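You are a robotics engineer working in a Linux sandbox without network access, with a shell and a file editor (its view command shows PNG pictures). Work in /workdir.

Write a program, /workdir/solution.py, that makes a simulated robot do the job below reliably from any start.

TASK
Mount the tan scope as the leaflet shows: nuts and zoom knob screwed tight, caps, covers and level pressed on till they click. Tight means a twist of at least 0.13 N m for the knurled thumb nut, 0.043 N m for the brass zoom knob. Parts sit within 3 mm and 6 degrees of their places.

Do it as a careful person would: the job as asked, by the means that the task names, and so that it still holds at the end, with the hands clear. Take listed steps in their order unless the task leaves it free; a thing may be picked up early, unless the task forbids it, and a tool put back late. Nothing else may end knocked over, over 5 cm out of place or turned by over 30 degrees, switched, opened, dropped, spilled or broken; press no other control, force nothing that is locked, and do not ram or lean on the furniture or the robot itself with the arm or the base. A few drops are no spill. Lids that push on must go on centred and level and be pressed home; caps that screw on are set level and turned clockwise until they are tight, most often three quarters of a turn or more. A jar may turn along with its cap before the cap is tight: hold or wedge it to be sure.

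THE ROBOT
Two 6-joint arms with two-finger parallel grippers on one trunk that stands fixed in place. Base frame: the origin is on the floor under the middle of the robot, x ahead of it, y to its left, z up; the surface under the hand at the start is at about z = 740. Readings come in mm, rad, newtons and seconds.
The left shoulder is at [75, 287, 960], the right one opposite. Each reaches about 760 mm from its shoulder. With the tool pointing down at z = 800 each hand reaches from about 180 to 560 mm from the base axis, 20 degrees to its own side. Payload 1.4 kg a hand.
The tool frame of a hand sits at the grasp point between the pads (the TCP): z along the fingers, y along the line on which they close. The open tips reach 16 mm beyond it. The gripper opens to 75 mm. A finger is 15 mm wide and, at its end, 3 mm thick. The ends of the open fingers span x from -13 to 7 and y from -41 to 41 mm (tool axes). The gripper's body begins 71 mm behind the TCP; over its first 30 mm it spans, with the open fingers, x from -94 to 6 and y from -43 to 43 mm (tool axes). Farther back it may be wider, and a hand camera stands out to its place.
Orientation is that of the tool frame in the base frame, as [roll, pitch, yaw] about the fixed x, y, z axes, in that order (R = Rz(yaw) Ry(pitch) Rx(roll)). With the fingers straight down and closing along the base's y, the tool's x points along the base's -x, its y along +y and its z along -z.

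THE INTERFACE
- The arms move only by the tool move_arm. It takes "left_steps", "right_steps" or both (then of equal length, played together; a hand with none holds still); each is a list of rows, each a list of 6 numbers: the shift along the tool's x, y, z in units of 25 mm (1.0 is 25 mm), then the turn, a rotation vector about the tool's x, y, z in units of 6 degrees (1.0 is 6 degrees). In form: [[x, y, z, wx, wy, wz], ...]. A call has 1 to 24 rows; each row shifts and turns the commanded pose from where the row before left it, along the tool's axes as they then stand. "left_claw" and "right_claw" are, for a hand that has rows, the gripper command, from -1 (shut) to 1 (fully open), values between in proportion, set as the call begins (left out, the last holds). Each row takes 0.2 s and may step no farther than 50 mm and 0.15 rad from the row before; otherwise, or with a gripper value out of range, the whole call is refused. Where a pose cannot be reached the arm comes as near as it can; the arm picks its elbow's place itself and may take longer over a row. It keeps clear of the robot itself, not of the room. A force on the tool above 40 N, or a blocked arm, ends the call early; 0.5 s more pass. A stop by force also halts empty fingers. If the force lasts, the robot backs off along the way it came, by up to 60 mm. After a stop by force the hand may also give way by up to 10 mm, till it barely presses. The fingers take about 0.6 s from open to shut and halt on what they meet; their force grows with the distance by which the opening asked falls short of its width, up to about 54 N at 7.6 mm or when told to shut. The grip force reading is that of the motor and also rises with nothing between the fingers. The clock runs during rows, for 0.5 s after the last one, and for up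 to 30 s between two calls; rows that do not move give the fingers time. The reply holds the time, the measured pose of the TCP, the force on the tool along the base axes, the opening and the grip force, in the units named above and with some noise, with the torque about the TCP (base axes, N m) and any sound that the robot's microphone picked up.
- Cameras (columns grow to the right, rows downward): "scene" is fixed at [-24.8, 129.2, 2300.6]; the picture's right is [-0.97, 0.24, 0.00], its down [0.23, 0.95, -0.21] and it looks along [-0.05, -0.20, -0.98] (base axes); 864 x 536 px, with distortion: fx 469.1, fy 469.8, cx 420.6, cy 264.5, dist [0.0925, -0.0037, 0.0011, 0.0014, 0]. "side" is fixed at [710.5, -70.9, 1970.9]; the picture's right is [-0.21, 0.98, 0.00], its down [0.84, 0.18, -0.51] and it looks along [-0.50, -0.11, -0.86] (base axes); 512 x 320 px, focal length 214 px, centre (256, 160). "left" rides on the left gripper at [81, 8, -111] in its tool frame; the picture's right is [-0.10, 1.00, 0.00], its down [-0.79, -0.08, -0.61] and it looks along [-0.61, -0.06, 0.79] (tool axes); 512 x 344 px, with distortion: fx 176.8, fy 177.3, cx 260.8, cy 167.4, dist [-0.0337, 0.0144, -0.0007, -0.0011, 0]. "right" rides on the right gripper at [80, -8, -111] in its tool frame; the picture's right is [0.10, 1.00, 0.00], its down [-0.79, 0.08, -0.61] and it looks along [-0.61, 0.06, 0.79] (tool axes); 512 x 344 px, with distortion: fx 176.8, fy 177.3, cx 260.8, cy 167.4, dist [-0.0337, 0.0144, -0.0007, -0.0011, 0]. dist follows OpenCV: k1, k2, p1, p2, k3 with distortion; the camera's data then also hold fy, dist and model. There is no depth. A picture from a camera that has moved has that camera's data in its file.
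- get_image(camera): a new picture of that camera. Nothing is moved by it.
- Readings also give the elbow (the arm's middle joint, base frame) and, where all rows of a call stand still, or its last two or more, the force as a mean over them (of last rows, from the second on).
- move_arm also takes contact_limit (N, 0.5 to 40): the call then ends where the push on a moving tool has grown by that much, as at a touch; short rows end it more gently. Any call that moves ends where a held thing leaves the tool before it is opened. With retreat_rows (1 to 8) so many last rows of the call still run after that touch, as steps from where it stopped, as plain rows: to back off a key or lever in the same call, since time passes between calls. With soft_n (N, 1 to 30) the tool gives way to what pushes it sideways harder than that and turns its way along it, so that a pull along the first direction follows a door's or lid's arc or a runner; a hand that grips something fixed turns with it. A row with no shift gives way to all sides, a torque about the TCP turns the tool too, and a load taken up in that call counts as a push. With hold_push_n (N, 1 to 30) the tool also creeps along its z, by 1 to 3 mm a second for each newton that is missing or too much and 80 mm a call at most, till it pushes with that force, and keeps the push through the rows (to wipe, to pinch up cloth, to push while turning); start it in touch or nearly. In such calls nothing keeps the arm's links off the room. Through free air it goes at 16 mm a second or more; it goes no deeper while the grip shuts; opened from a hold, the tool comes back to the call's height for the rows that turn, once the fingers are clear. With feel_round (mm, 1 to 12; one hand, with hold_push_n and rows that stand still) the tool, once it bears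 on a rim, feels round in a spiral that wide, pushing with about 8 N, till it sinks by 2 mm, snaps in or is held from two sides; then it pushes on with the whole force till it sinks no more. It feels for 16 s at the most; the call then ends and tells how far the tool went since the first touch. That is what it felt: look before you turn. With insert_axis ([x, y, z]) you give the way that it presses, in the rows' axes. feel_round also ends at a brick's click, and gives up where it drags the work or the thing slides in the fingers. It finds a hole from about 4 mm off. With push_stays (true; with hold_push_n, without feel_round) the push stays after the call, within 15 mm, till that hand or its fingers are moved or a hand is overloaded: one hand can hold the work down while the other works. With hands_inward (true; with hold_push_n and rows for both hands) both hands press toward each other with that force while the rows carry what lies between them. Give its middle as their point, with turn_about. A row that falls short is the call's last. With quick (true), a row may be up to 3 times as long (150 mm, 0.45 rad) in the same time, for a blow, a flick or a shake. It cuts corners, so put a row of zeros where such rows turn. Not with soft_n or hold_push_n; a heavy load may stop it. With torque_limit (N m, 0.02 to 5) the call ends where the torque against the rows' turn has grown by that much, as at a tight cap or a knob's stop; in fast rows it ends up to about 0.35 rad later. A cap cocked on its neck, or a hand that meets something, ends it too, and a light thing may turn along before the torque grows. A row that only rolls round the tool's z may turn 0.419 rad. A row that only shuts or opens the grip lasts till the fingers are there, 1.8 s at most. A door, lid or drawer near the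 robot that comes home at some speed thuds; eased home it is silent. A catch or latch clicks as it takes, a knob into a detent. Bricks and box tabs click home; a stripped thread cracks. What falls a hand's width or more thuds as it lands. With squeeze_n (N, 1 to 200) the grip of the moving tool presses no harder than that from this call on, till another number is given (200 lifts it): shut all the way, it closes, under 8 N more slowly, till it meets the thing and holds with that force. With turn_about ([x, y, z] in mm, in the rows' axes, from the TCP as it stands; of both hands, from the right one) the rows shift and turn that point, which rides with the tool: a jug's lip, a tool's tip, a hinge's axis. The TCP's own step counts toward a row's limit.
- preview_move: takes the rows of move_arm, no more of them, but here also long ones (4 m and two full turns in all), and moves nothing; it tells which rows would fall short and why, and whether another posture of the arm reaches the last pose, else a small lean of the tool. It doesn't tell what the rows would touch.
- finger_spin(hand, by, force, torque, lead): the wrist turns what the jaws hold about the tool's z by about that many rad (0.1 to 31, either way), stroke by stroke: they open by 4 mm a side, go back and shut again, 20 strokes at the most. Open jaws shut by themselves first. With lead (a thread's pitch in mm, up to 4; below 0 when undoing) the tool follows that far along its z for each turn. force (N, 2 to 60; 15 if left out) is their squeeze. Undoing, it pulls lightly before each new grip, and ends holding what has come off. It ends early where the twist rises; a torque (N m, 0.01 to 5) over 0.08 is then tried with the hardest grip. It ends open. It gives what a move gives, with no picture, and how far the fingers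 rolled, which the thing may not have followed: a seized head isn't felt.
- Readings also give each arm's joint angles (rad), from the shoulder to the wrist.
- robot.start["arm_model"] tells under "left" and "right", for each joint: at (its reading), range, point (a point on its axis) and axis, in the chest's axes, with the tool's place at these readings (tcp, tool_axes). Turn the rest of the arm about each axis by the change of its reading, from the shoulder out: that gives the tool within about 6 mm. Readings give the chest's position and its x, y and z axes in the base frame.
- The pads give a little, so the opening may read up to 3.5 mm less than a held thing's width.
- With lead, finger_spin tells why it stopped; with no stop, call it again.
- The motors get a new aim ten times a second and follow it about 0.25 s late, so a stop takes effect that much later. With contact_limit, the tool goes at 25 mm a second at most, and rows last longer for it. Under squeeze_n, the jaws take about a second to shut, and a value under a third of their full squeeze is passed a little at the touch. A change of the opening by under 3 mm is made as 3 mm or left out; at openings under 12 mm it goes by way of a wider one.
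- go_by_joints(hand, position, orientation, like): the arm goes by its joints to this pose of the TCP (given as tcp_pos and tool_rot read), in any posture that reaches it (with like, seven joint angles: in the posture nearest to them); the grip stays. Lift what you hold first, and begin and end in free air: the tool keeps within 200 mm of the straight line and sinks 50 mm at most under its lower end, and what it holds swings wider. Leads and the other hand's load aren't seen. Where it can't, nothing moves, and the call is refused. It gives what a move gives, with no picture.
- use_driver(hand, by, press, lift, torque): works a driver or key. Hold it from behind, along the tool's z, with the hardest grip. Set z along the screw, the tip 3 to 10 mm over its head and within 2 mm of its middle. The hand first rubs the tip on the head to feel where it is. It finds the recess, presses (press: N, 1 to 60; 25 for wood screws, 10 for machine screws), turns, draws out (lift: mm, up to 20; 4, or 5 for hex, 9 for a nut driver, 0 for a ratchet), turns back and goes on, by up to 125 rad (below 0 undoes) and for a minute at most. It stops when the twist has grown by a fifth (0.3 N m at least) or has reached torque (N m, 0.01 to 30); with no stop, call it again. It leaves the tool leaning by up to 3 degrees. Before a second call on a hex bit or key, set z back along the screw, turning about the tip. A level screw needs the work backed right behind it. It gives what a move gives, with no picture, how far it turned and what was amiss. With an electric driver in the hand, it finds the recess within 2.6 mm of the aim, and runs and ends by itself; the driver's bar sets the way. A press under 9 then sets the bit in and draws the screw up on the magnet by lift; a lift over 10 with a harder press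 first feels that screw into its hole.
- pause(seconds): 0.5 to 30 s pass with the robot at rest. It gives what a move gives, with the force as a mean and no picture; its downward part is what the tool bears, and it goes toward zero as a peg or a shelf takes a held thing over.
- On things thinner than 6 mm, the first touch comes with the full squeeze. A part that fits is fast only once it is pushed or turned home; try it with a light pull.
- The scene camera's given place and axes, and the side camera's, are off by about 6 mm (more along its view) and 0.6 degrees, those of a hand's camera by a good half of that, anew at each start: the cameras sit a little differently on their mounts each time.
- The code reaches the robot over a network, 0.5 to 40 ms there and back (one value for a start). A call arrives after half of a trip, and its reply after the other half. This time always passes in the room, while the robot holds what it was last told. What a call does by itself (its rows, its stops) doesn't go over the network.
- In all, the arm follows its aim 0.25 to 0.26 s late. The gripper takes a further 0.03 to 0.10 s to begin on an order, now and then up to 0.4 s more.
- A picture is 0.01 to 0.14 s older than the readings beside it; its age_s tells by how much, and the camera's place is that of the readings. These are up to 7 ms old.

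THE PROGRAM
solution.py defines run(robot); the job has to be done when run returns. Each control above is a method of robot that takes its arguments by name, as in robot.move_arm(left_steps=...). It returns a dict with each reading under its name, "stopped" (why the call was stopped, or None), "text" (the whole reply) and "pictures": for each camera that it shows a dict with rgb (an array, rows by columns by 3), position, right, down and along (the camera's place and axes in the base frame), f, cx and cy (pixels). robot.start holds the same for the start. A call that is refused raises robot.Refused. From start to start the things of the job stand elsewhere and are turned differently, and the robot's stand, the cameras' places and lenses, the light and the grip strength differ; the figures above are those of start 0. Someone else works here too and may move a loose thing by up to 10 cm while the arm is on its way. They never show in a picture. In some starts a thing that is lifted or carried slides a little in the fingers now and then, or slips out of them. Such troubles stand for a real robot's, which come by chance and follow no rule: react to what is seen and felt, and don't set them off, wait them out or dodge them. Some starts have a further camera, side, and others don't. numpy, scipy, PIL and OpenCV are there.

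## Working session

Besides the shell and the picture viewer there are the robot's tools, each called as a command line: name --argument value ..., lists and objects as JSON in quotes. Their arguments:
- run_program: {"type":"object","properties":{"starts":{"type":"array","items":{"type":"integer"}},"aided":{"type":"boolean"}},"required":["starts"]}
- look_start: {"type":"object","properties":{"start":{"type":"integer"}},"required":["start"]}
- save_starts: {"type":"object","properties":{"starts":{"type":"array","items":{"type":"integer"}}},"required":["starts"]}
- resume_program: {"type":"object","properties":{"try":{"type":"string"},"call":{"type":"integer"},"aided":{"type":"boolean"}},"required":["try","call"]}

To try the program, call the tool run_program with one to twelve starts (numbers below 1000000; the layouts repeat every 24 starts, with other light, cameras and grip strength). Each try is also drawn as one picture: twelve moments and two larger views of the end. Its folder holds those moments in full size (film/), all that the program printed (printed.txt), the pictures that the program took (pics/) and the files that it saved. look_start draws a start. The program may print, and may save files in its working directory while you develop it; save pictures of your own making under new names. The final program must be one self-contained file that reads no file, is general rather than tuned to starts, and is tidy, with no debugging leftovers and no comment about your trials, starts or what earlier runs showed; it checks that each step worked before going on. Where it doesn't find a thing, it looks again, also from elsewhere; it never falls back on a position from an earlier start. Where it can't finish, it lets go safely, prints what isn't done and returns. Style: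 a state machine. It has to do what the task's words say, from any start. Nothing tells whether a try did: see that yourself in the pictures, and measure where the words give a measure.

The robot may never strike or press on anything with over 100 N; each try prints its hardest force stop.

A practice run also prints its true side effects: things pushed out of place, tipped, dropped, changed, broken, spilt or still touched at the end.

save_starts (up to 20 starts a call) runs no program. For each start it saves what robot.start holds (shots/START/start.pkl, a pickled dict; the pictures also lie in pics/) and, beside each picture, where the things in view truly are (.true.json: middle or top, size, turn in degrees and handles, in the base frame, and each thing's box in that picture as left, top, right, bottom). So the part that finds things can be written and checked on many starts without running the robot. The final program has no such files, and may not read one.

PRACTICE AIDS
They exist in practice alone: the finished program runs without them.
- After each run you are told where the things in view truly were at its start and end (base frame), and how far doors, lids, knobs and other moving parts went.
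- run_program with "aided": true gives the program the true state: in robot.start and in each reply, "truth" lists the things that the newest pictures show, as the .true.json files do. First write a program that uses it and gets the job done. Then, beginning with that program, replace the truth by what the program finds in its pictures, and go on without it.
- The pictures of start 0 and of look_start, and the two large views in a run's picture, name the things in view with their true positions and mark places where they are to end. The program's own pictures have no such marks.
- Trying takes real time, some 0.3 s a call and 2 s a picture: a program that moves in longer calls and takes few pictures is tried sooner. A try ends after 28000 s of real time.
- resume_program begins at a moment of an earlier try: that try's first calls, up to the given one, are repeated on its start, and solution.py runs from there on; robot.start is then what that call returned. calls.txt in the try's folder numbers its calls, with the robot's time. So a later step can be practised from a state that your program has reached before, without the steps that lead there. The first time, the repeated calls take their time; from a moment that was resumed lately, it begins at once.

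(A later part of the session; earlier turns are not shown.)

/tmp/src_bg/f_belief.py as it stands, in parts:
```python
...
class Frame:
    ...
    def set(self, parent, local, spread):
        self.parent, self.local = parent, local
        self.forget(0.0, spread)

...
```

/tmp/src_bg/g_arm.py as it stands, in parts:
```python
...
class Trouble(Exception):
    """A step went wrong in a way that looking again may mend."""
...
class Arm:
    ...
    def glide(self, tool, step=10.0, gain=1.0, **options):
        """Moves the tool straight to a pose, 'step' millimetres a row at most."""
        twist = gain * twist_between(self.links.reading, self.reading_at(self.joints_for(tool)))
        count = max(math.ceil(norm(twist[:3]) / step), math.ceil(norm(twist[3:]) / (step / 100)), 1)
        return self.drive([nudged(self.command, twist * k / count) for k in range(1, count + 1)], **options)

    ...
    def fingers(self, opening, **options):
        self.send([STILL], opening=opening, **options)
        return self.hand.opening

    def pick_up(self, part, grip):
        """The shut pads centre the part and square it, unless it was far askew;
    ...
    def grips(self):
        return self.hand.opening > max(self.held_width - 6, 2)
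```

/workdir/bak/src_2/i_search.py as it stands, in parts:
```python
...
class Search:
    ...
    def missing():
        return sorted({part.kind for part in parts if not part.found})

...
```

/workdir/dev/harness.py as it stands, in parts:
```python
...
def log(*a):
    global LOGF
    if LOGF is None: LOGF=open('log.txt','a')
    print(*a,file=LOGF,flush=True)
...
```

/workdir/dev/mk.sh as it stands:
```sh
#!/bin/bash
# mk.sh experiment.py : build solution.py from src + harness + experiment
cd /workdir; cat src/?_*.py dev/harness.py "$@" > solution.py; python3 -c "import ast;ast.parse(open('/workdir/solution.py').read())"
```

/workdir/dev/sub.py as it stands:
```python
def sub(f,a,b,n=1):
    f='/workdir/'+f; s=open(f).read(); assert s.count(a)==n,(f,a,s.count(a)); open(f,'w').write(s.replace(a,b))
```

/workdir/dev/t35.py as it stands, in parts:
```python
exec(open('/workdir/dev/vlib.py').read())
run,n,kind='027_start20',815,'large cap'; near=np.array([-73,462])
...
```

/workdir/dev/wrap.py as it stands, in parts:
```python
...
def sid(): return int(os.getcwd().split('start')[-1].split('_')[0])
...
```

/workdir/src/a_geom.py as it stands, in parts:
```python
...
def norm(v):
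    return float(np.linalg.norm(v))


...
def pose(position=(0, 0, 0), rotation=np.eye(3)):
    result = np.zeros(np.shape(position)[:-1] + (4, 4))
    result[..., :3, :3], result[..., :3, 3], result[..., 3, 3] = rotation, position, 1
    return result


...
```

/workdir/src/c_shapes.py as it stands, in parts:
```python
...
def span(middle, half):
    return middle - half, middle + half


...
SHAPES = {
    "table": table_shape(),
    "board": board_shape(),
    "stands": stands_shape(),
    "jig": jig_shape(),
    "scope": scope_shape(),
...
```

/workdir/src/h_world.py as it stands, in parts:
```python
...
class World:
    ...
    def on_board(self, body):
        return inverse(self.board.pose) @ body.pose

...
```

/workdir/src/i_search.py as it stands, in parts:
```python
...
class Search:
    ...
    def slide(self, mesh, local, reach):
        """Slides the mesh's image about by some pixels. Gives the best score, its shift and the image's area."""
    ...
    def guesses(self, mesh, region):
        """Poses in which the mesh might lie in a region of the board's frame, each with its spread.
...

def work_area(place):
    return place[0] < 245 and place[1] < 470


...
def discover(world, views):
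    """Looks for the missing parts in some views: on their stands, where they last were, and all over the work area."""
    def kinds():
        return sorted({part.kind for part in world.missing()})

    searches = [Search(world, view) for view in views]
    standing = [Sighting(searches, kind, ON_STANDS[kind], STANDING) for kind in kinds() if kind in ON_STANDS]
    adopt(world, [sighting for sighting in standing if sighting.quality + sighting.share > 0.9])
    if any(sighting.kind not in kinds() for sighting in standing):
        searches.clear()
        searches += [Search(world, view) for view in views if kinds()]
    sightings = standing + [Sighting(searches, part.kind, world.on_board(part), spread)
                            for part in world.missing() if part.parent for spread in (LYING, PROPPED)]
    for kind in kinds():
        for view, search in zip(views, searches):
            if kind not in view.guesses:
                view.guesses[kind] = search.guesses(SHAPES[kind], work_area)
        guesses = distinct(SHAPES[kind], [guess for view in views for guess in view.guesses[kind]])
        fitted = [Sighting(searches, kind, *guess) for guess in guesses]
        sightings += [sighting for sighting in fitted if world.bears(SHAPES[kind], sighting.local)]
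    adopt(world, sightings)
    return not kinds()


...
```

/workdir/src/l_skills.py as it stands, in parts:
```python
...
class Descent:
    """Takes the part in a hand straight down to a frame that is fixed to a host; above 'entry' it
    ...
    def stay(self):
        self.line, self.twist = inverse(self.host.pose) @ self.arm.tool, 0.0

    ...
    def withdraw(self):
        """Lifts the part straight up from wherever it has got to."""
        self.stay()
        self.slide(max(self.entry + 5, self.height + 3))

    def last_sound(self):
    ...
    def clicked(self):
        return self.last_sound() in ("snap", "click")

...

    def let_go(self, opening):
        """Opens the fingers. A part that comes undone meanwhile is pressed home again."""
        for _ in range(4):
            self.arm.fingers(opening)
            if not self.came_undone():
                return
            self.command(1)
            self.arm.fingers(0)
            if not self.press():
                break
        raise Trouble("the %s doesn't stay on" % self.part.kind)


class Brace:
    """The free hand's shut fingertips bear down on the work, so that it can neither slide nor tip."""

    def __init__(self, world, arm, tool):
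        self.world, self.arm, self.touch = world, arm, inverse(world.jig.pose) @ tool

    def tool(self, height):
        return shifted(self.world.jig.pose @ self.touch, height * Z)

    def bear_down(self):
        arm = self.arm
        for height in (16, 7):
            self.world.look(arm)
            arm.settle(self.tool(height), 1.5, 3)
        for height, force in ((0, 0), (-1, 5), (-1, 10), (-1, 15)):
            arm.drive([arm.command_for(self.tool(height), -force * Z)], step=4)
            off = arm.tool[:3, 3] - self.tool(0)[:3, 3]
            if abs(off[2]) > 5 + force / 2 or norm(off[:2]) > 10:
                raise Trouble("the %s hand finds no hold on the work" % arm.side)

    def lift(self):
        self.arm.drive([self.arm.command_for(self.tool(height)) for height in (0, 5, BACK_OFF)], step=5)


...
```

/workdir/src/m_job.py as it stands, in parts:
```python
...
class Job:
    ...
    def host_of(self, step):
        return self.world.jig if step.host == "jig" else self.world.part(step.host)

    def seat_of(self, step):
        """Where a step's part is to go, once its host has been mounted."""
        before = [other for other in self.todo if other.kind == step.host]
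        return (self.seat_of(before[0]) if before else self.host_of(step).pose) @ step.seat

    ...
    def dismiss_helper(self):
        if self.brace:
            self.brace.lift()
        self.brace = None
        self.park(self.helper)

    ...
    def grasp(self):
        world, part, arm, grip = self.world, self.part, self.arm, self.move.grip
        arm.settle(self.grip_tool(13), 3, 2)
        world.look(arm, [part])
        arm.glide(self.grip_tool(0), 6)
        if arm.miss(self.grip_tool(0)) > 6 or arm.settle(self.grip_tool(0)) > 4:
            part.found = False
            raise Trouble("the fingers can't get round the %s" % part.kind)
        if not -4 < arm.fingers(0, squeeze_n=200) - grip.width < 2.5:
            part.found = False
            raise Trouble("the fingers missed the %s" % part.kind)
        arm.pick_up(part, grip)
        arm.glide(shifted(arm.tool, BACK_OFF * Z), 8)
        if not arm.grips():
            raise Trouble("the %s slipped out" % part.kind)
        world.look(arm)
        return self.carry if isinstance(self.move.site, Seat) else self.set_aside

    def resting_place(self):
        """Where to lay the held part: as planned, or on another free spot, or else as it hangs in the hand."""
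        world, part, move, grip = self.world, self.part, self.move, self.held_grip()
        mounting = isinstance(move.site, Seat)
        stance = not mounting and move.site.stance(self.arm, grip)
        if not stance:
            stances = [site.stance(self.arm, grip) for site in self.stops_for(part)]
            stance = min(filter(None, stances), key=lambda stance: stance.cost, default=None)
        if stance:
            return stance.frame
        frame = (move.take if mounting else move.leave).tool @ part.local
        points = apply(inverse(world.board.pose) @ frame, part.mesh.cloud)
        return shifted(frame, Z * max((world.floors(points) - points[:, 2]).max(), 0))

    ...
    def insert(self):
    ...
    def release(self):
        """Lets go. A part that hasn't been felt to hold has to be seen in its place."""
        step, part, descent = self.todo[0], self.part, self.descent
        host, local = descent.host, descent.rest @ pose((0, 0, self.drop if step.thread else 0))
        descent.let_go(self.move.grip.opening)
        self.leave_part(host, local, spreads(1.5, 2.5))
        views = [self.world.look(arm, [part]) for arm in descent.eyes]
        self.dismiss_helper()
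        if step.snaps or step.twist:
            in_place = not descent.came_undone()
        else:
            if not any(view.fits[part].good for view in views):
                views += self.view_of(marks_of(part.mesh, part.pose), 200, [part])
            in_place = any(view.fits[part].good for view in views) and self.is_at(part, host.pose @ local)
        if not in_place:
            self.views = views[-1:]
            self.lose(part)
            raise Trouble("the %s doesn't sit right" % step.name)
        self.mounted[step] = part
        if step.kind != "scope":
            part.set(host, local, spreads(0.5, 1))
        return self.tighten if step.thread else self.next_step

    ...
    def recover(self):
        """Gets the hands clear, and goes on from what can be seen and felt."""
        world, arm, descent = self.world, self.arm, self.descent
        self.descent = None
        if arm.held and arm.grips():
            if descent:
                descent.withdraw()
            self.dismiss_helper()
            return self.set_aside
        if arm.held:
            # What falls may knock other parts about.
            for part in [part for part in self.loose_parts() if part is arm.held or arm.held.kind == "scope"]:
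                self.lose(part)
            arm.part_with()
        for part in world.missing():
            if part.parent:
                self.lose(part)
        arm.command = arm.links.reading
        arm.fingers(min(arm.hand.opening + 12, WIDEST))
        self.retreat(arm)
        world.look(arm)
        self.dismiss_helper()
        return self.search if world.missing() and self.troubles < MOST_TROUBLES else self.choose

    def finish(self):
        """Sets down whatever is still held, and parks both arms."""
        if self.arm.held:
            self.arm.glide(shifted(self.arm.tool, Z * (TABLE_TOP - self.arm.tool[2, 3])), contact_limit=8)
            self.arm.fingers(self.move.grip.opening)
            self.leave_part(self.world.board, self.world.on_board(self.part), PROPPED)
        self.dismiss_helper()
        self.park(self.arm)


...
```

```bash
cd /workdir; cat dev/t31.py | head -20; for s in 0 3 4 8 10 13 14 15 16 20 22; do echo "== $s: $(awk '/^STATE/ {st=$2; p=$3" "$4} /heard: (snap|pop)/ {s=$0; sub(/.*heard: /,"",s); sub(/.\]/,"",s); printf "%s/%s/%s@%s; ", p, st, s, $2}' runs/028_start$s/log.txt | sed 's/ call//g; s/insert\///g')"; done
```

```text
import sys,re,glob
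for d in sys.argv[1:]:
    L=open(d+'/log.txt').read().split('\n'); step=None; out={}; lean={}
    for i,l in enumerate(L):
        m=re.match(r'STATE insert (.*) call',l)
        if m: step=m[1]; out.setdefault(step,[]).append('|'+lean.get(step,''))
        m=re.match(r'  plan (\D+) \[.*leave \[(.*?)\]',l)
        if m: lean[m[1]]=','.join('%.1f'%float(x) for x in m[2].split())
        m=re.search(r"heard: (snap|pop)",l)
        if m and step:
            c=re.search(r'cmd \d+ h (\S+) f (\d+)',L[i+1])
            out[step].append(m[1][0]+(c[2] if c else '?'))
    print(d[5:],' ; '.join(k+' '+' '.join(v[:9]) for k,v in out.items() if 'c' in k and k not in('scope',) or k=='level')[:330])
== 0: large cap/snap@1000; small cap/snap@1126; big cover/snap@1200; small cover/snap@1246; level/snap@1313; level/release/pop@1314; level/search/pop@1346; 
== 3: large cap/snap@1519; small cap/snap@1565; big cover/snap@1623; small cover/snap@1713; level/snap@1754; 
== 4: large cap/snap@1065; small cap/snap@1117; big cover/snap@1178; small cover/snap@1250; level/snap@1391; 
== 8: large cap/snap@858; small cap/snap@938; big cover/snap@984; small cover/snap@1084; level/snap@1125; 
== 10: large cap/snap@832; small cap/snap@910; big cover/snap@978; small cover/snap@1020; level/snap@1060; 
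== 13: large cap/snap@901; small cap/snap@978; big cover/snap@1038; small cover/snap@1087; level/snap@1158; 
== 14: large cap/snap@929; small cap/snap@1006; big cover/snap@1107; small cover/snap@1154; level/snap@1190; 
== 15: large cap/snap@1003; small cap/snap@1092; big cover/snap@1143; small cover/snap@1204; level/snap@1356; 
== 16: large cap/snap@870; small cap/snap@956; big cover/snap@1034; small cover/snap@1137; level/snap@1171; 
== 20: large cap/snap@870; small cap/snap@917; big cover/snap@971; small cover/snap@1022; level/snap@1064; 
== 22: large cap/snap@1008; small cap/snap@1095; big cover/snap@1207; small cover/snap@1254; level/snap@1328; 
```

```bash
cd /workdir; sed -n '/^class Stance/,/^class Source/p' src/j_plan.py; grep -n "overhang" src/*.py; grep -n "^BOARD_HALF\|^BACK_OFF" src/*.py; grep -E "STATE|confirm|discover|plan " runs/028_start9/log.txt | sed -n '14,30p' | cut -c1-150
```

```text
class Stance:
    """One way for a hand to be at a part: the part's frame, the tool's pose, and what it costs."""

    def __init__(self, frame, tool, cost):
        self.frame, self.tool, self.cost = frame, tool, cost


class Site:
    """A place where a part is taken or left: its equally good frames there, and the way up from them."""

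    LEAST_GAP = 1.0

    def __init__(self, clearance, frames, way_up=BACK_OFF * Z):
        self.clearance, self.frames, self.way_up = clearance, frames, way_up
        self.leasts, self.stances = {}, {}

    def tools(self, grip):
        """The part's frames, the tool's poses and their costs. The fingers should close level."""
        tools = self.frames @ grip.local
        return self.frames, tools, 8 * np.abs(tools[:, 2, 1])

    def passages(self, tools):
        """The other poses that the tool has to take here."""
        raised = tools.copy()
        raised[..., :3, 3] += self.way_up
        return [tools @ pose((0, 0, -BACK_OFF)), raised]

    def options(self, arm, grip):
        """As 'tools', with the cost of reaching them added."""
        frames, tools, costs = self.tools(grip)
        reach = reach_cost(arm, np.concatenate([tools] + self.passages(tools)))
        above = self.clearance.over_floor(grip.corners, tools).min(1) > self.LEAST_GAP
        return frames, tools, np.where(above, costs + reach.reshape(-1, len(tools)).max(0), np.inf)

    def least(self, arm, grip):
        """A lower bound of the stance's cost."""
        if (arm, grip) not in self.leasts:
            self.leasts[arm, grip] = self.options(arm, grip)[2].min()
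        return self.leasts[arm, grip]

    def stance(self, arm, grip):
        """The cheapest stance that is clear of everything, or None."""
        if (arm, grip) not in self.stances:
            self.stances[arm, grip] = self.best_stance(arm, grip)
        return self.stances[arm, grip]

    def best_stance(self, arm, grip):
        frames, tools, costs = self.options(arm, grip)
        best, bound = None, 21 - self.LEAST_GAP
        for index in np.argsort(costs):
            if costs[index] >= bound - 0.2:
                break
            gap, poses = math.inf, [tools[index]] + self.passages(tools[index])
            for tool in poses:
                gap = min(gap, self.clearance.of_hand(grip.hulls, tool)) if gap > self.LEAST_GAP else gap
            cost = costs[index] + (max(10 / gap - 1.5, 0) if gap > 1 else 10.5 - 2 * gap)
            if gap > self.LEAST_GAP and cost < bound:
                cost += (self.clearance.overhang(poses[0]) / 25 + crowding(arm, np.array(poses), grip.opening).max()
                         + 2 * (self.clearance.of([SIGHT], poses[0]) < 0))
                if cost < bound:
                    best, bound = Stance(frames[index], poses[0], cost), cost
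        return best


class Source(Site):
src/h_world.py:205:    def overhang(self, tool):
src/j_plan.py:83:        if costs[index] < 20 and free(tools[index]) and clearance.overhang(tools[index]) < 40:
src/j_plan.py:225:                cost += (self.clearance.overhang(poses[0]) / 25 + crowding(arm, np.array(poses), grip.opening).max()
src/c_shapes.py:6:BOARD_HALF = np.array([155.0, 430.0])
src/j_plan.py:5:BACK_OFF = 30.0
  plan red strap [-105. -259.    0.] right Seat cost 1.3 (0.0 0.2 1.0) w 19.6 take z,x [-0.  0. -1.] [-0.6  0.8  0. ] leave [-0. -0. -1.] [-1.    0.03
STATE approach red strap call 58 t 90 cpu 49
  confirm red strap True True bel [-105.1 -258.6   13.6] true [-104 -258   13] y-142 t0 0.8s
STATE grasp red strap call 61 t 97 cpu 51
STATE carry red strap call 69 t 104 cpu 51
STATE assist red strap call 71 t 108 cpu 51
STATE insert red strap call 72 t 112 cpu 52
STATE release red strap call 86 t 120 cpu 53
STATE choose plain strap call 91 t 127 cpu 53
  plan plain strap [ 170. -444.   -2.] right Site cost 27.3 (1.3 5.3 2.4) w 6.9 take z,x [-0.   -0.25 -0.97] [ 0.   -0.97  0.25] leave [ 0.25 -0.01 -0
STATE approach plain strap call 91 t 127 cpu 54
  confirm plain strap False True bel [ 180.3 -443.9   -2.1] true [ 261 -447   -2] y0 t90 0.1s
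STATE search plain strap call 93 t 133 cpu 55
  discover 3 False ['plain strap'] 0.4s | []
  discover 6 False ['plain strap'] 5.0s | []
  discover 3 False ['plain strap'] 0.4s | []
  discover 4 False ['plain strap'] 1.8s | []
```

```bash
cd /workdir; cat > /tmp/ed.py <<'EOF'
import sys; sys.path.insert(0,'/workdir/dev')
from sub import sub
sub('src/i_search.py','''def work_area(place):
    return place[0] < 245 and place[1] < 470
''','''def region_of(world, kind):
    """Tells where a missing part may be: in the work area, or about where it last was."""
    lasts = [world.on_board(part)[:3, 3] for part in world.missing() if part.kind == kind and part.parent]
    return lambda place: place[0] < 245 and place[1] < 470 or any(norm((place - last)[:2]) < 140 for last in lasts)
''')
sub('src/i_search.py','search.guesses(SHAPES[kind], work_area)','search.guesses(SHAPES[kind], region_of(world, kind))')
sub('src/l_skills.py','''        """Lifts the part straight up from wherever it has got to."""
        self.stay()
        self.slide(max(self.entry + 5, self.height + 3))
''','''        """Lifts the part straight up from wherever it has got to; False if it doesn't come free."""
        self.stay()
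        return self.slide(max(self.entry + 5, self.height + 9))
''')
s=open('/workdir/src/l_skills.py').read(); a=s.index('    def let_go(self'); b=s.index('\nclass Brace')
open('/workdir/src/l_skills.py','w').write(s[:a].rstrip()+'\n\n'+s[b:])
sub('src/m_job.py','        descent.let_go(self.move.grip.opening)\n','        self.arm.fingers(self.move.grip.opening)\n')
sub('src/m_job.py','''        arm.pick_up(part, grip)
        arm.glide(''','''        arm.pick_up(part, grip)
        self.draw_off(self.todo[0])
        arm.glide(''')
sub('src/m_job.py','''    def resting_place(self):''','''    def draw_off(self, step):
        """A part that has been taken where it sits loose on its seat is first drawn straight off it."""
        seat, part = self.seat_of(step), self.part
        if (step.snaps or step.thread) and part.kind == step.kind and norm(part.pose[:3, 3] - seat[:3, 3]) < step.entry:
            self.descent = Descent(self.world, self.arm, self.host_of(step), seat, seat[:3, 2], step.entry)
            if not self.descent.withdraw():
                raise Trouble("the %s is stuck" % step.name)
            self.descent = None

    def resting_place(self):''')
sub('src/m_job.py','''        if arm.held and arm.grips():
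            if descent:
                descent.withdraw()
            self.dismiss_helper()
''','''        if arm.held and arm.grips() and (not descent or descent.withdraw()):
            self.dismiss_helper()
''')
EOF
python3 /tmp/ed.py; grep -nE "STATE|TROUBLE|ENTER|confirm|plan " runs/028_start3/log.txt | sed -n '/choose near right nut/,/tighten near right/p' | cut -c1-140 | head -50
```

```text
645:STATE choose near right nut call 592 t 781 cpu 111
646:  plan nut [-102. -322.   11.] right Seat cost 5.7 (0.6 2.5 2.7) w 20.4 take z,x [ 0.29  0.18 -0.94] [-0.87 -0.35 -0.33] leave [ 0.82 -0
647:STATE approach near right nut call 592 t 781 cpu 112
650:  confirm nut False True bel [-102.  -322.5   11.1] true [-101 -322   10] y-67 t90 0.1s
651:STATE search near right nut call 595 t 787 cpu 112
657:STATE choose near right nut call 599 t 794 cpu 114
658:  plan nut [-102. -323.   11.] right Seat cost 6.1 (0.6 2.7 2.8) w 20.4 take z,x [ 0.29  0.18 -0.94] [-0.87 -0.36 -0.33] leave [ 0.81 -0
659:STATE approach near right nut call 599 t 794 cpu 115
661:STATE grasp near right nut call 601 t 800 cpu 115
668:STATE carry near right nut call 608 t 806 cpu 115
671:STATE assist near right nut call 611 t 813 cpu 116
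673:STATE insert near right nut call 612 t 817 cpu 116
731:  ENTER near right nut False aim [ 0. -0.] h 13.9
777:  ENTER near right nut False aim [0. 0.] h 15.2
835:  ENTER near right nut False aim [ 0.1 -1.1] h 14.6
893:  ENTER near right nut False aim [0.8 1.1] h 15.3
940:  ENTER near right nut False aim [-1.6 -0.3] h 14.8
998:  ENTER near right nut False aim [ 1.5 -0.9] h 14.7
999:TROUBLE insert the near right nut doesn't go on
1000:STATE recover near right nut call 949 t 1128 cpu 131
1003:STATE set_aside near right nut call 952 t 1133 cpu 131
1022:  confirm nut False True bel [  61.9 -298.6   10.2] true [  62 -298   10] y-117 t90 0.2s
1023:STATE search near right nut call 973 t 1155 cpu 132
1038:STATE choose near right nut call 987 t 1180 cpu 138
1039:  plan nut [  63. -299.   10.] right Seat cost 6.6 (0.6 4.6 1.4) w 20.4 take z,x [ 0.59 -0.25 -0.77] [-0.67  0.37 -0.64] leave [ 0.72 -
1040:STATE approach near right nut call 987 t 1180 cpu 139
1042:STATE grasp near right nut call 989 t 1185 cpu 139
1049:STATE carry near right nut call 999 t 1193 cpu 139
1052:STATE assist near right nut call 1002 t 1201 cpu 140
1054:STATE insert near right nut call 1003 t 1205 cpu 140
1109:  ENTER near right nut False aim [0. 0.] h 14.3
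1142:  ENTER near right nut True aim [0. 0.] h 4.7
1143:STATE release near right nut call 1093 t 1284 cpu 145
1149:STATE tighten near right nut call 1098 t 1292 cpu 146
```

```bash
cd /workdir; python3 - <<'EOF'
import sys; sys.path.insert(0,'/workdir/dev')
from sub import sub
sub('src/l_skills.py','''        return self.slide(max(self.entry + 5, self.height + 9))''','''        return self.slide(max(self.entry + 5, self.height + 9)) or self.height > self.entry''')
EOF
sed -n '673,731p' runs/028_start3/log.txt | sed -E 's/(look [0-9]+ [a-z]+ \[[^]]*\]).*( nut:[^ ]*) jig \[.*/\1 \2/; s/rot \[[^]]*\]//' | cut -c1-140 | awk 'NR<34 || NR>50'; sed -n '1110,1142p' runs/028_start3/log.txt | grep -E "cmd|held" | sed -E 's/rot \[[^]]*\]//' | cut -c1-140 | tail -12
```

```text
STATE insert near right nut call 612 t 817 cpu 116
   settle 0.6 in 3 trim [0.2 -0.4 1.9|-0.2 -0.2 -0.0]
   look 616 right [1.6 1.0 0.6|-0.0 -0.0 -0.1]  nut:0.67/21
    held [-0.5 0.0 -0.3|-0.0 -1.4 -0.1] bel [-28.1 -50.6  95.7] true [-27 -51  95] y135 t1
   look 617 left [0.2 -0.9 0.6|0.1 -0.0 -0.1] jig:0.68/192 board:0.86/39 scope:0.71/132 red strap:0.74/122 plain strap:0.67/11 nut:0.57/16 n
   settle 0.6 in 3 trim [-0.1 -0.0 1.7|-0.2 -0.1 0.2]
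   look 621 right [1.5 1.4 0.3|0.1 -0.1 -0.0]  nut:0.67/21
    held [-0.4 -0.0 -0.4|-0.0 -1.7 -0.1] bel [-27.8 -49.7  95.3] true [-27 -50  94] y135 t1
   look 622 left [0.1 0.0 0.1|0.0 0.0 -0.0] jig:0.65/188 board:0.88/38 scope:0.70/133 red strap:0.74/123 plain strap:0.69/12 nut:0.60/16 nut
   settle 0.8 in 4 trim [0.7 0.1 1.1|0.1 -0.2 -0.2]
   look 627 right [0.7 1.8 -0.3|-0.0 0.0 -0.0]  nut:0.66/20
    held [-0.4 0.0 -0.3|-0.0 -1.9 -0.1] bel [-29.2 -49.2  95.7] true [-28 -50  94] y135 t1
   look 628 left [0.0 0.0 -0.0|-0.0 0.0 -0.0] jig:0.66/191 board:0.89/39 scope:0.72/132 red strap:0.75/125 plain strap:0.68/12 nut:0.60/16 n
   settle 0.4 in 2 trim [-0.0 0.3 1.6|-0.1 -0.3 -0.0]
   look 631 right [0.8 2.4 0.5|0.0 -0.0 0.0]  nut:0.65/20
    held [-0.4 0.0 -0.5|-0.0 -2.0 -0.2] bel [-28.7 -48.3  95.9] true [-28 -49  94] y135 t1
   look 632 left [0.0 0.0 -0.0|-0.0 0.0 -0.0] jig:0.65/192 board:0.90/39 scope:0.72/133 red strap:0.74/126 plain strap:0.66/11 nut:0.61/16 n
   settle 0.4 in 4 trim [0.1 -0.1 0.6|-0.0 -0.1 0.4]
   cmd 637 h 12.1 f 0 off [-0.7  0.5 11.9]  F [ 0.  2. -1.] bel [-30.4 -50.1  92.9] true [-28 -50  91] y135 t2
   cmd 638 h 9.7 f 0 off [ 0.2  0.2 10. ]  F [-1.  3.  0.] bel [-29.4 -50.5  91.1] true [-27 -50  90] y136 t2
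   cmd 639 h 7.3 f 0 off [ 0.5 -0.2 10. ]  F [-1.  2.  1.] bel [-29.1 -50.8  91. ] true [-27 -50  90] y136 t2
   cmd 640 h 4.9 f 0 off [0.7 0.4 9.3]  F [-1. -3.  3.] bel [-28.9 -50.3  90.3] true [-27 -49  90] y136 t2
   cmd 641 h 2.5 f 0 off [ 1.4 -0.3  9. ]  F [-1. -5.  5.] bel [-28.2 -50.9  90. ] true [-27 -49  90] y136 t3
   cmd 642 h 8.0 f 5 off [0.8 0.2 8.2]  F [0. 1. 4.] bel [-28.9 -50.4  89.3] true [-27 -49  90] y136 t3
   cmd 643 h 7.2 f 0 off [ 1.5  0.9 10.7]  F [ 0.  5. -1.] bel [-28.2 -49.7  91.7] true [-27 -49  90] y136 t2
   look 644 right [0.2 2.1 -0.5|-0.0 -0.0 0.1]  nut:0.69/17
    held [-0.3 0.0 -0.6|-0.1 -2.2 -0.2] bel [-28.  -47.6  91.2] true [-27 -49  90] y136 t3
   look 645 left [0.0 0.0 -0.0|0.0 0.0 0.0] jig:0.66/192 board:0.91/39 scope:0.70/131 red strap:0.73/125 plain strap:0.69/12 nut:0.60/16 nut
   cmd 646 h 14.5 f 0 off [ 0.8  0.5 14.3]  F [ 0.  3. -1.] bel [-28.8 -50.   95.3] true [-27 -49  94] y136 t2
   cmd 647 h 4.0 f 0 off [ 1.  -0.1  8.5]  F [-0. -2.  2.] bel [-28.6 -50.6  89.5] true [-27 -50  90] y136 t2
   cmd 648 h 14.5 f 0 off [ 0.4 -0.6 15.7]  F [-0.  3. -2.] bel [-29.2 -51.1  96.7] true [-28 -50  96] y136 t2
   cmd 649 h 4.0 f 0 off [ 1.4 -0.6  8.6]  F [-1. -5.  3.] bel [-28.3 -51.1  89.6] true [-26 -50  90] y136 t3
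   cmd 650 h 14.5 f 0 off [ 1.2  1.3 14.5]  F [ 0. -1. -1.] bel [-28.4 -49.2  95.6] true [-26 -49  94] y135 t2
   cmd 668 h 14.5 f 0 off [-0.7 -1.8 15.9]  F [ 1.  4. -1.] bel [-30.3 -52.2  96.9] true [-29 -53  95] y135 t2
   cmd 669 h 4.0 f 0 off [-0.6 -1.6  8.6]  F [-1. -1.  0.] bel [-30.3 -52.1  89.6] true [-29 -52  89] y135 t2
   cmd 670 h 14.5 f 0 off [ 4.1 -1.  16.1]  F [ 0.  3. -3.] bel [-25.5 -51.5  97.1] true [-24 -51  95] y136 t2
   cmd 671 h 4.0 f 0 off [ 4.5 -1.   9.2]  F [-1. -3.  2.] bel [-25.1 -51.5  90.2] true [-24 -51  90] y136 t2
   cmd 672 h 14.5 f 0 off [-0.3  1.2 14.5]  F [ 0.  0. -1.] bel [-30.  -49.3  95.6] true [-28 -50  94] y135 t2
   cmd 673 h 4.0 f 0 off [0.3 2.4 9.5]  F [0. 4. 1.] bel [-29.3 -48.1  90.6] true [-28 -48  90] y135 t3
   cmd 674 h 11.9 f 0 off [ 0.2  2.5 12.7]  F [ 1.  3. -1.] bel [-29.5 -48.   93.7] true [-28 -48  92] y136 t3
   cmd 675 h 14.2 f 0 off [ 0.6  1.3 13.9]  F [-0.  3. -1.] bel [-29.1 -49.2  94.9] true [-28 -49  93] y136 t3
  ENTER near right nut False aim [ 0. -0.] h 13.9
   cmd 1081 h 13.6 f 0 off [ 0.7 -1.1 12.7]  F [ 1.  1. -3.] bel [-28.9 -51.   94. ] true [-28 -50  93] y147 t4
   cmd 1082 h 3.1 f 0 off [ 1.4 -1.3  7.9]  F [-2. -2.  4.] bel [-28.2 -51.2  89.1] true [-28 -50  90] y147 t5
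   cmd 1083 h 13.6 f 0 off [ 0.7  0.9 13.4]  F [-0. -1.  0.] bel [-28.8 -49.   94.6] true [-28 -48  94] y147 t4
   cmd 1084 h 3.1 f 0 off [1.7 1.4 8.1]  F [-1. -1.  3.] bel [-27.8 -48.5  89.4] true [-27 -47  90] y147 t4
   cmd 1085 h 13.6 f 0 off [-0.7 -0.4 13.7]  F [ 1.  2. -1.] bel [-30.3 -50.3  95. ] true [-29 -50  94] y147 t4
   cmd 1086 h 3.1 f 0 off [-1.9 -1.1  5.7]  F [ 1. -1. -0.] bel [-31.4 -51.   86.9] true [-30 -51  87] y146 t5
   cmd 1087 h 3.7 f 0 off [-1.9 -1.1  5.7]  F [ 1. -1.  1.] bel [-31.4 -51.   86.9] true [-30 -51  87] y146 t5
   cmd 1088 h 1.7 f 0 off [-2.1 -0.8  4.2]  F [ 1. -5.  2.] bel [-31.6 -50.7  85.4] true [-29 -52  85] y146 t0
   cmd 1089 h -0.3 f 0 off [-2.4 -0.5  4. ]  F [-0.  1.  3.] bel [-31.9 -50.4  85.2] true [-29 -52  85] y146 t0
   cmd 1090 h -2.3 f 0 off [-1.8 -0.9  4. ]  F [-1.  2.  5.] bel [-31.3 -50.8  85.2] true [-29 -52  85] y145 t0
   cmd 1091 h 3.0 f 0 off [-1.6 -1.3  4.8]  F [ 1.  3. -1.] bel [-31.1 -51.2  86. ] true [-29 -52  85] y145 t0
    held [1.1 -0.0 -1.5|0.1 -3.6 0.1] bel [-29.7 -50.2  86. ] true [-29 -52  85] y145 t0
```

```bash
cd /workdir; for s in 15 16 22; do n=$(grep -n "TROUBLE grasp the fingers missed the small cap" runs/028_start$s/log.txt | head -1 | cut -d: -f1); echo "== $s"; sed -n "$((n-14)),$((n+14))p" runs/028_start$s/log.txt | grep -E "plan|confirm|fingers|settle|discover" | cut -c1-200; done; grep -h -B1 "TROUBLE.*stopped on its way" runs/028_start*/log.txt | grep "!" | cut -c1-120
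```

```text
== 15
  confirm small cap True True bel [-71.  281.4  14.2] true [-70 281  14] y-89 t90 0.6s
   settle 1.2 in 1 trim [0.2 0.5 0.8|0.1 0.1 0.1]
   settle 0.5 in 2 trim [-1.4 0.8 0.4|0.1 0.2 0.2]
   fingers 1017 0 -> 34.0 51.0
TROUBLE grasp the fingers missed the small cap
   fingers 1018 46.0 -> 46.2 0.0
  discover 2 True [] 0.3s | ['bel [-70.6 281.3  14.1] true [-70 281  14] y-89 t90']
  plan small cap [-71. 281.  14.] left Site cost 9.1 (0.6 0.7 0.9) w 28 take z,x [-0.01 -0.   -1.  ] [-1.   -0.05  0.01] leave [ 0.05 -0.06 -1.  ] [-0.68 -0.73  0.01] 1.7s
== 16
  confirm small cap True True bel [-70.9 282.2  14.1] true [-70 281  14] y-89 t90 0.7s
   settle 1.8 in 1 trim [1.8 -0.8 0.9|-0.1 -0.0 0.2]
   settle 0.8 in 2 trim [0.7 -0.0 1.4|-0.1 -0.2 -0.1]
   fingers 883 0 -> 34.2 55.2
TROUBLE grasp the fingers missed the small cap
   fingers 884 46.2 -> 46.2 0.0
  discover 2 True [] 0.4s | ['bel [-70.7 281.9  14. ] true [-70 281  14] y-89 t90']
  plan small cap [-71. 282.  14.] left Site cost 9.2 (2.0 0.2 0.2) w 19.4 take z,x [ 0.   -0.17 -0.98] [-0.01  0.98 -0.17] leave [ 0.24 -0.07 -0.97] [-0.93  0.25 -0.25] 1.9s
== 22
  confirm small cap True True bel [-70.8 282.4  14.7] true [-70 281  14] y-89 t90 0.5s
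   settle 1.9 in 1 trim [-1.5 1.0 7.0|0.8 3.2 -0.6]
   settle 0.6 in 2 trim [-0.8 1.3 6.2|0.7 2.7 -0.6]
   fingers 1021 0 -> 34.0 58.2
TROUBLE grasp the fingers missed the small cap
   fingers 1022 46.0 -> 46.2 0.0
  discover 2 True [] 0.4s | ['bel [-70.6 282.5  14.1] true [-70 281  14] y-89 t90']
  plan small cap [-71. 283.  14.] left Site cost 9.1 (2.0 0.3 0.2) w 19.4 take z,x [-0.02  0.17 -0.98] [ 0.   -0.98 -0.17] leave [ 0.24  0.07 -0.97] [-0.94 -0.25 -0.25] 1.3s
   ! 1018 left stopped in row 5 (left hand): the held thing left the tool; the commanded pose is now the measured one ['
   ! 229 left stopped in row 6 (left hand): the held thing left the tool; the commanded pose is now the measured one ['h
   ! 20 left stopped in row 6 (left hand): the held thing left the tool; the commanded pose is now the measured one []
   ! 1219 right stopped in row 10 (right hand): the held thing left the tool; the commanded pose is now the measured one
   ! 709 right stopped in row 7 (right hand): the held thing left the tool; the commanded pose is now the measured one [
   ! 1028 left stopped in row 14 (left hand): the held thing left the tool; the commanded pose is now the measured one [
```

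```bash
cd /workdir; sed -n '/^def stands_shape/,/^def [a-z]*_shape/p' src/c_shapes.py | head -24; sed -n '/^def grip_at/,/^$/p' src/j_plan.py; for r in runs/02[678]_start*; do awk -v r=$r '/plan small cap \[-7[01]/ {p=$0; sub(/.* w /,"",p); p=substr(p,1,58); on=1} on && /fingers [0-9]+ 0 ->/ {print substr(r,6), $2, $5, p; on=0}' $r/log.txt; done | sort -k3 -n | tail -22
```

```text
def stands_shape():
    """The pegs, blocks and cradle that the parts are laid out on."""
    solids = [rod(2.1, 0, 11.7, "wood", 10).at((x, y, 0)) for x in (-70.4, -10.1) for y in (-230.4, -285.4)]
    solids += [block(span(-20, 11.8), span(-370, 11.8), (0, 14), "wood"),
               block(span(101.2, 14.6), span(-371.2, 8.7), (0, 12), "wood"),
               block(span(110, 17), span(215, 11.5), (0, 16), "wood", quiet=True)]
    for place, yaw, offset in (((-74, -164, 0), 0, 19.3), ((-59, 364, 0), 0, 18), ((-70, 281, 0), 90, 14)):
        solids += [block(span(x, 3.5), span(0, 11), (0, 5), "wood", quiet=True).at(place, rot(Z, yaw))
                   for x in (-offset, offset)]
    fork = [(-23.4, 0), (23.4, 0), (23.4, 30.3), (15.3, 30.3), (15.3, 19), (-15.3, 19), (-15.3, 30.3), (-23.4, 30.3)]
    solids += [prism(fork, *span(y, 7.8), "wood", quiet=True).at((110, 0, 0)) for y in (153.4, 273.7)]
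    return Mesh(solids)


def jig_shape():
def grip_at(point, closing, approach, width, depth, **details):
    """The point lies between the pads, 'depth' beyond the TCP."""
    axes = np.array([np.cross(closing, approach), closing, approach]).T
    return Grip(pose(np.asarray(point) - axes @ (-1, 0, depth), axes), point, width, **details)

026_start11 918 26.7 28 take z,x [ 0.49 -0.01 -0.87] [-0.87  0.04 -0.49] leave 
026_start6 1120 26.7 28 take z,x [ 0.49 -0.01 -0.87] [-0.87  0.01 -0.49] leave 
027_start18 923 26.7 28 take z,x [ 0.49 -0.01 -0.87] [-0.87  0.01 -0.49] leave 
027_start19 946 26.7 28 take z,x [ 0.49  0.01 -0.87] [-0.87 -0.   -0.49] leave 
027_start22 994 26.7 28 take z,x [ 0.48  0.01 -0.88] [-0.88 -0.01 -0.48] leave 
027_start23 868 26.8 28 take z,x [ 0.49  0.01 -0.87] [-0.87 -0.02 -0.49] leave 
028_start0 1015 26.8 28 take z,x [ 0.49 -0.01 -0.87] [-0.87  0.02 -0.49] leave 
028_start14 942 26.8 28 take z,x [-0.01 -0.   -1.  ] [-1.    0.02  0.01] leave 
028_start15 1031 26.8 28 take z,x [-0.01 -0.   -1.  ] [-1.   -0.05  0.01] leave 
028_start3 1531 26.8 28 take z,x [ 0.49  0.02 -0.87] [-0.87 -0.   -0.49] leave 
026_start10 804 26.9 28 take z,x [-0.01  0.   -1.  ] [-1.   -0.03  0.01] leave 
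026_start2 926 26.9 28 take z,x [ 0.49  0.01 -0.87] [-0.87  0.   -0.49] leave 
026_start4 963 26.9 28 take z,x [ 0.48  0.01 -0.88] [-0.88 -0.02 -0.48] leave 
026_start8 907 26.9 28 take z,x [-0.01  0.01 -1.  ] [-1.   -0.01  0.01] leave 
028_start10 848 26.9 28 take z,x [-0.01 -0.   -1.  ] [-1.   -0.04  0.01] leave 
028_start20 881 26.9 28 take z,x [ 0.49 -0.03 -0.87] [-0.87  0.03 -0.49] leave 
027_start16 797 27.0 28 take z,x [ 0.49 -0.   -0.87] [-0.87 -0.   -0.49] leave 
028_start15 1017 34.0 28 take z,x [ 0.49  0.03 -0.87] [-0.87 -0.04 -0.49] leave 
028_start22 1021 34.0 28 take z,x [ 0.48  0.01 -0.88] [-0.88 -0.01 -0.48] leave 
027_start17 1054 34.1 28 take z,x [ 0.63  0.01 -0.78] [-0.78 -0.   -0.63] leave 
027_start21 1022 34.1 28 take z,x [ 0.63 -0.01 -0.78] [-0.78  0.01 -0.63] leave 
028_start16 883 34.2 28 take z,x [ 0.5   0.   -0.87] [-0.87 -0.   -0.5 ] leave 
```

```bash
cd /workdir; python3 - <<'EOF'
import sys; sys.path.insert(0,'/workdir/dev')
from sub import sub
sub('src/c_shapes.py','span(0, 11), (0, 5), "wood"','span(0, 11), (0, 6.5), "wood"')
EOF
cat > dev/popper.py <<'EOF'
# forces one loose seating and a pop for each snapping part
_press=Descent.press; POPPED=set()
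def fake_press(d):
    if sid()>=24 and d.part.kind not in POPPED:
        POPPED.add(d.part.kind); log('   FAKE POP',d.part.kind,d.clicked(),d.height)
        if not d.clicked():
            d.world.heard.append('heard: pop'); return True
    return _press(d)
Descent.press=fake_press
EOF
dev/mk.sh dev/wrap.py dev/popper.py
```

```text
(no output)
```

run_program --starts '[9,25,30,35]' --aided true

```text
start 9: the program ran to its end; ended at 1540 s after 1051 calls; force stops 0; side effects: none; picture: runs/029_start9/film.png
truly, at the start (base frame, mm): tan scope middle [490.0, 185.0, 789.0], turned -90.0 degrees; plain ring strap middle [559.0, -472.0, 750.0], turned 1.0 degrees; ring strap with red seat middle [276.0, -288.0, 765.0], turned -142.0 degrees; knurled thumb nut middle [498.0, -101.0, 762.0], turned 50.0 degrees; knurled thumb nut middle [287.0, -149.0, 762.0], turned 75.0 degrees; knurled thumb nut middle [302.0, -31.0, 762.0], turned 41.0 degrees; knurled thumb nut middle [258.0, -353.0, 762.0], turned 99.0 degrees; red spirit level middle [402.0, -274.0, 761.0], turned 94.0 degrees; brass zoom knob middle [360.0, -400.0, 776.0], turned -90.0 degrees; large turret cap middle [239.0, 168.0, 762.0], turned 162.0 degrees; small turret cap middle [310.0, 251.0, 766.0], turned -90.0 degrees; big lens cover middle [306.0, -194.0, 781.0], turned 0.0 degrees; small lens cover middle [321.0, 334.0, 775.0], turned 0.0 degrees; scope mount jig middle [380.0, -30.0, 789.0], turned -90.0 degrees; green work board middle [380.0, -30.0, 761.0], turned -90.0 degrees
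truly, at the end (base frame, mm): tan scope middle [378.0, -29.0, 815.0], turned -89.0 degrees; plain ring strap middle [377.0, 22.0, 821.0], turned -89.0 degrees; ring strap with red seat middle [380.0, -83.0, 824.0], turned -89.0 degrees; knurled thumb nut middle [348.0, 20.0, 832.0], turned 102.0 degrees; knurled thumb nut middle [409.0, -82.0, 832.0], turned 160.0 degrees; knurled thumb nut middle [351.0, -84.0, 832.0], turned 66.0 degrees; knurled thumb nut middle [406.0, 22.0, 832.0], turned 121.0 degrees; red spirit level middle [402.0, -274.0, 761.0], turned 94.0 degrees; brass zoom knob middle [375.0, 63.0, 852.0], turned -39.0 degrees; large turret cap middle [378.0, -29.0, 841.0], turned -66.0 degrees; small turret cap middle [310.0, 251.0, 766.0], turned -89.0 degrees; big lens cover middle [306.0, -194.0, 781.0], turned 0.0 degrees; small lens cover middle [321.0, 334.0, 775.0], turned 0.0 degrees; brass rod guide middle [515.0, 495.0, 767.0], turned -90.0 degrees; patch tin middle [515.0, 590.0, 767.0], turned -90.0 degrees; yellow spout cap middle [610.0, 515.0, 772.0], turned -90.0 degrees
Trouble: no free way for the right hand
Trouble: no free way for the right hand
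Trouble: no free way for the right hand
Trouble: no way to take the small cap to its place
Trouble: no way to take the small cap to its place
Trouble: no way to take the small cap to its place
Trouble: no way to take the small cap to its place
Trouble: no way to take the small cap to its place
Trouble: no way to take the small cap to its place
Trouble: no way to take the small cap to its place
Trouble: no way to take the small cap to its place
Trouble: no way to take the small cap to its place
Trouble: no way to take the small cap to its place
Not done: small cap
Not done: big cover
Not done: small cover
Not done: level

start 25: the program ran to its end; ended at 2160 s after 1610 calls; force stops 0; side effects: none; picture: runs/029_start25/film.png
truly, at the start (base frame, mm): tan scope middle [540.0, 135.0, 789.0], turned -90.0 degrees; plain ring strap middle [553.0, -84.0, 762.0], turned -178.0 degrees; ring strap with red seat middle [491.0, -254.0, 765.0], turned 4.0 degrees; knurled thumb nut middle [357.0, -60.0, 762.0], turned 103.0 degrees; knurled thumb nut middle [287.0, -225.0, 762.0], turned -31.0 degrees; knurled thumb nut middle [335.0, -427.0, 762.0], turned 100.0 degrees; knurled thumb nut middle [574.0, -206.0, 762.0], turned 53.0 degrees; red spirit level middle [443.0, -267.0, 761.0], turned -73.0 degrees; brass zoom knob middle [410.0, -450.0, 776.0], turned -90.0 degrees; large turret cap middle [317.0, 219.0, 762.0], turned 180.0 degrees; small turret cap middle [360.0, 201.0, 766.0], turned -90.0 degrees; big lens cover middle [356.0, -244.0, 781.0], turned 0.0 degrees; small lens cover middle [371.0, 284.0, 775.0], turned 0.0 degrees; scope mount jig middle [430.0, -80.0, 789.0], turned -90.0 degrees; green work board middle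 [430.0, -80.0, 761.0], turned -90.0 degrees
truly, at the end (base frame, mm): tan scope middle [430.0, -81.0, 815.0], turned -89.0 degrees; plain ring strap middle [429.0, -28.0, 821.0], turned -89.0 degrees; ring strap with red seat middle [430.0, -133.0, 824.0], turned 91.0 degrees; knurled thumb nut middle [401.0, -133.0, 832.0], turned 123.0 degrees; knurled thumb nut middle [459.0, -132.0, 832.0], turned 165.0 degrees; knurled thumb nut middle [458.0, -28.0, 832.0], turned 140.0 degrees; knurled thumb nut middle [400.0, -29.0, 832.0], turned 166.0 degrees; red spirit level middle [430.0, -133.0, 842.0], turned -90.0 degrees; brass zoom knob middle [428.0, 11.0, 852.0], turned 33.0 degrees; large turret cap middle [429.0, -81.0, 841.0], turned -179.0 degrees; small turret cap middle [400.0, -82.0, 811.0], turned 91.0 degrees; big lens cover middle [432.0, -241.0, 811.0], turned 1.0 degrees; small lens cover middle [428.0, 79.0, 811.0], turned 1.0 degrees; brass rod guide middle [565.0, 445.0, 767.0], turned -90.0 degrees; patch tin middle [565.0, 540.0, 767.0], turned -90.0 degrees
Trouble: the small cap doesn't sit right
Trouble: the big cover doesn't sit right
Trouble: the small cover doesn't sit right
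Trouble: the level doesn't sit right

start 30: the program ran to its end; ended at 2320 s after 1701 calls; force stops 0; side effects: none; picture: runs/029_start30/film.png
truly, at the start (base frame, mm): tan scope middle [540.0, 85.0, 789.0], turned -90.0 degrees; plain ring strap middle [559.0, -255.0, 762.0], turned 36.0 degrees; ring strap with red seat middle [309.0, -143.0, 765.0], turned 162.0 degrees; knurled thumb nut middle [395.0, -366.0, 762.0], turned -15.0 degrees; knurled thumb nut middle [319.0, -217.0, 762.0], turned 61.0 degrees; knurled thumb nut middle [477.0, -529.0, 762.0], turned 35.0 degrees; knurled thumb nut middle [478.0, -357.0, 762.0], turned -22.0 degrees; red spirit level middle [307.0, -487.0, 761.0], turned 0.0 degrees; brass zoom knob middle [410.0, -500.0, 776.0], turned -90.0 degrees; large turret cap middle [557.0, -115.0, 762.0], turned -107.0 degrees; small turret cap middle [360.0, 151.0, 766.0], turned -90.0 degrees; big lens cover middle [356.0, -294.0, 781.0], turned 0.0 degrees; small lens cover middle [371.0, 234.0, 775.0], turned 0.0 degrees; scope mount jig middle [430.0, -130.0, 789.0], turned -90.0 degrees; green work board middle [430.0, -130.0, 761.0], turned -90.0 degrees
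truly, at the end (base frame, mm): tan scope middle [429.0, -129.0, 815.0], turned -89.0 degrees; plain ring strap middle [428.0, -78.0, 821.0], turned 91.0 degrees; ring strap with red seat middle [430.0, -183.0, 824.0], turned 91.0 degrees; knurled thumb nut middle [399.0, -78.0, 832.0], turned 128.0 degrees; knurled thumb nut middle [457.0, -77.0, 832.0], turned 11.0 degrees; knurled thumb nut middle [401.0, -182.0, 832.0], turned 105.0 degrees; knurled thumb nut middle [459.0, -181.0, 832.0], turned 138.0 degrees; red spirit level middle [430.0, -183.0, 842.0], turned 90.0 degrees; brass zoom knob middle [427.0, -37.0, 852.0], turned 65.0 degrees; large turret cap middle [429.0, -129.0, 841.0], turned 118.0 degrees; small turret cap middle [400.0, -129.0, 811.0], turned 91.0 degrees; big lens cover middle [432.0, -289.0, 811.0], turned 1.0 degrees; small lens cover middle [426.0, 31.0, 811.0], turned 1.0 degrees; patch tin middle [565.0, 490.0, 767.0], turned -90.0 degrees; brass rod guide middle [565.0, 395.0, 767.0], turned -90.0 degrees; scope mount jig middle [429.0, -130.0, 789.0], turned -89.0 degrees
Trouble: the fingers can't get round the large cap
Trouble: the large cap doesn't sit right
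Trouble: the right arm was stopped on its way
Trouble: the small cap doesn't sit right
Trouble: the big cover doesn't sit right
Trouble: the right arm was stopped on its way
Trouble: the small cover doesn't sit right
Trouble: the level doesn't sit right

start 35: the program ran to its end; ended at 2182 s after 1623 calls; force stops 0; side effects: none; picture: runs/029_start35/film.png
truly, at the start (base frame, mm): tan scope middle [540.0, 135.0, 789.0], turned -90.0 degrees; plain ring strap middle [396.0, -369.0, 762.0], turned -41.0 degrees; ring strap with red seat middle [560.0, -403.0, 765.0], turned -55.0 degrees; knurled thumb nut middle [267.0, -288.0, 755.0], turned 164.0 degrees; knurled thumb nut middle [302.0, -152.0, 762.0], turned 66.0 degrees; knurled thumb nut middle [250.0, -109.0, 750.0], turned -114.0 degrees; knurled thumb nut middle [541.0, -46.0, 762.0], turned -27.0 degrees; red spirit level middle [328.0, -314.0, 761.0], turned 5.0 degrees; brass zoom knob middle [410.0, -450.0, 776.0], turned -90.0 degrees; large turret cap middle [514.0, -120.0, 762.0], turned -144.0 degrees; small turret cap middle [360.0, 201.0, 766.0], turned -90.0 degrees; big lens cover middle [356.0, -244.0, 781.0], turned 0.0 degrees; small lens cover middle [371.0, 284.0, 775.0], turned 0.0 degrees; scope mount jig middle [430.0, -80.0, 789.0], turned -90.0 degrees; green work board middle [430.0, -80.0, 761.0], turned -90.0 degrees
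truly, at the end (base frame, mm): tan scope middle [430.0, -77.0, 815.0], turned -90.0 degrees; plain ring strap middle [430.0, -27.0, 821.0], turned -90.0 degrees; ring strap with red seat middle [430.0, -132.0, 824.0], turned 90.0 degrees; knurled thumb nut middle [401.0, -132.0, 832.0], turned 96.0 degrees; knurled thumb nut middle [459.0, -132.0, 832.0], turned 147.0 degrees; knurled thumb nut middle [459.0, -28.0, 832.0], turned -46.0 degrees; knurled thumb nut middle [401.0, -28.0, 832.0], turned 145.0 degrees; red spirit level middle [430.0, -132.0, 842.0], turned 90.0 degrees; brass zoom knob middle [429.0, 15.0, 852.0], turned 19.0 degrees; large turret cap middle [430.0, -77.0, 841.0], turned -31.0 degrees; small turret cap middle [401.0, -77.0, 811.0], turned -90.0 degrees; big lens cover middle [431.0, -238.0, 811.0], turned 0.0 degrees; small lens cover middle [430.0, 83.0, 811.0], turned 0.0 degrees; brass rod guide middle [565.0, 445.0, 767.0], turned -90.0 degrees; patch tin middle [565.0, 540.0, 767.0], turned -90.0 degrees
Trouble: the small cap doesn't sit right
Trouble: the big cover doesn't sit right
Trouble: the small cover doesn't sit right
Trouble: the level doesn't sit right
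```

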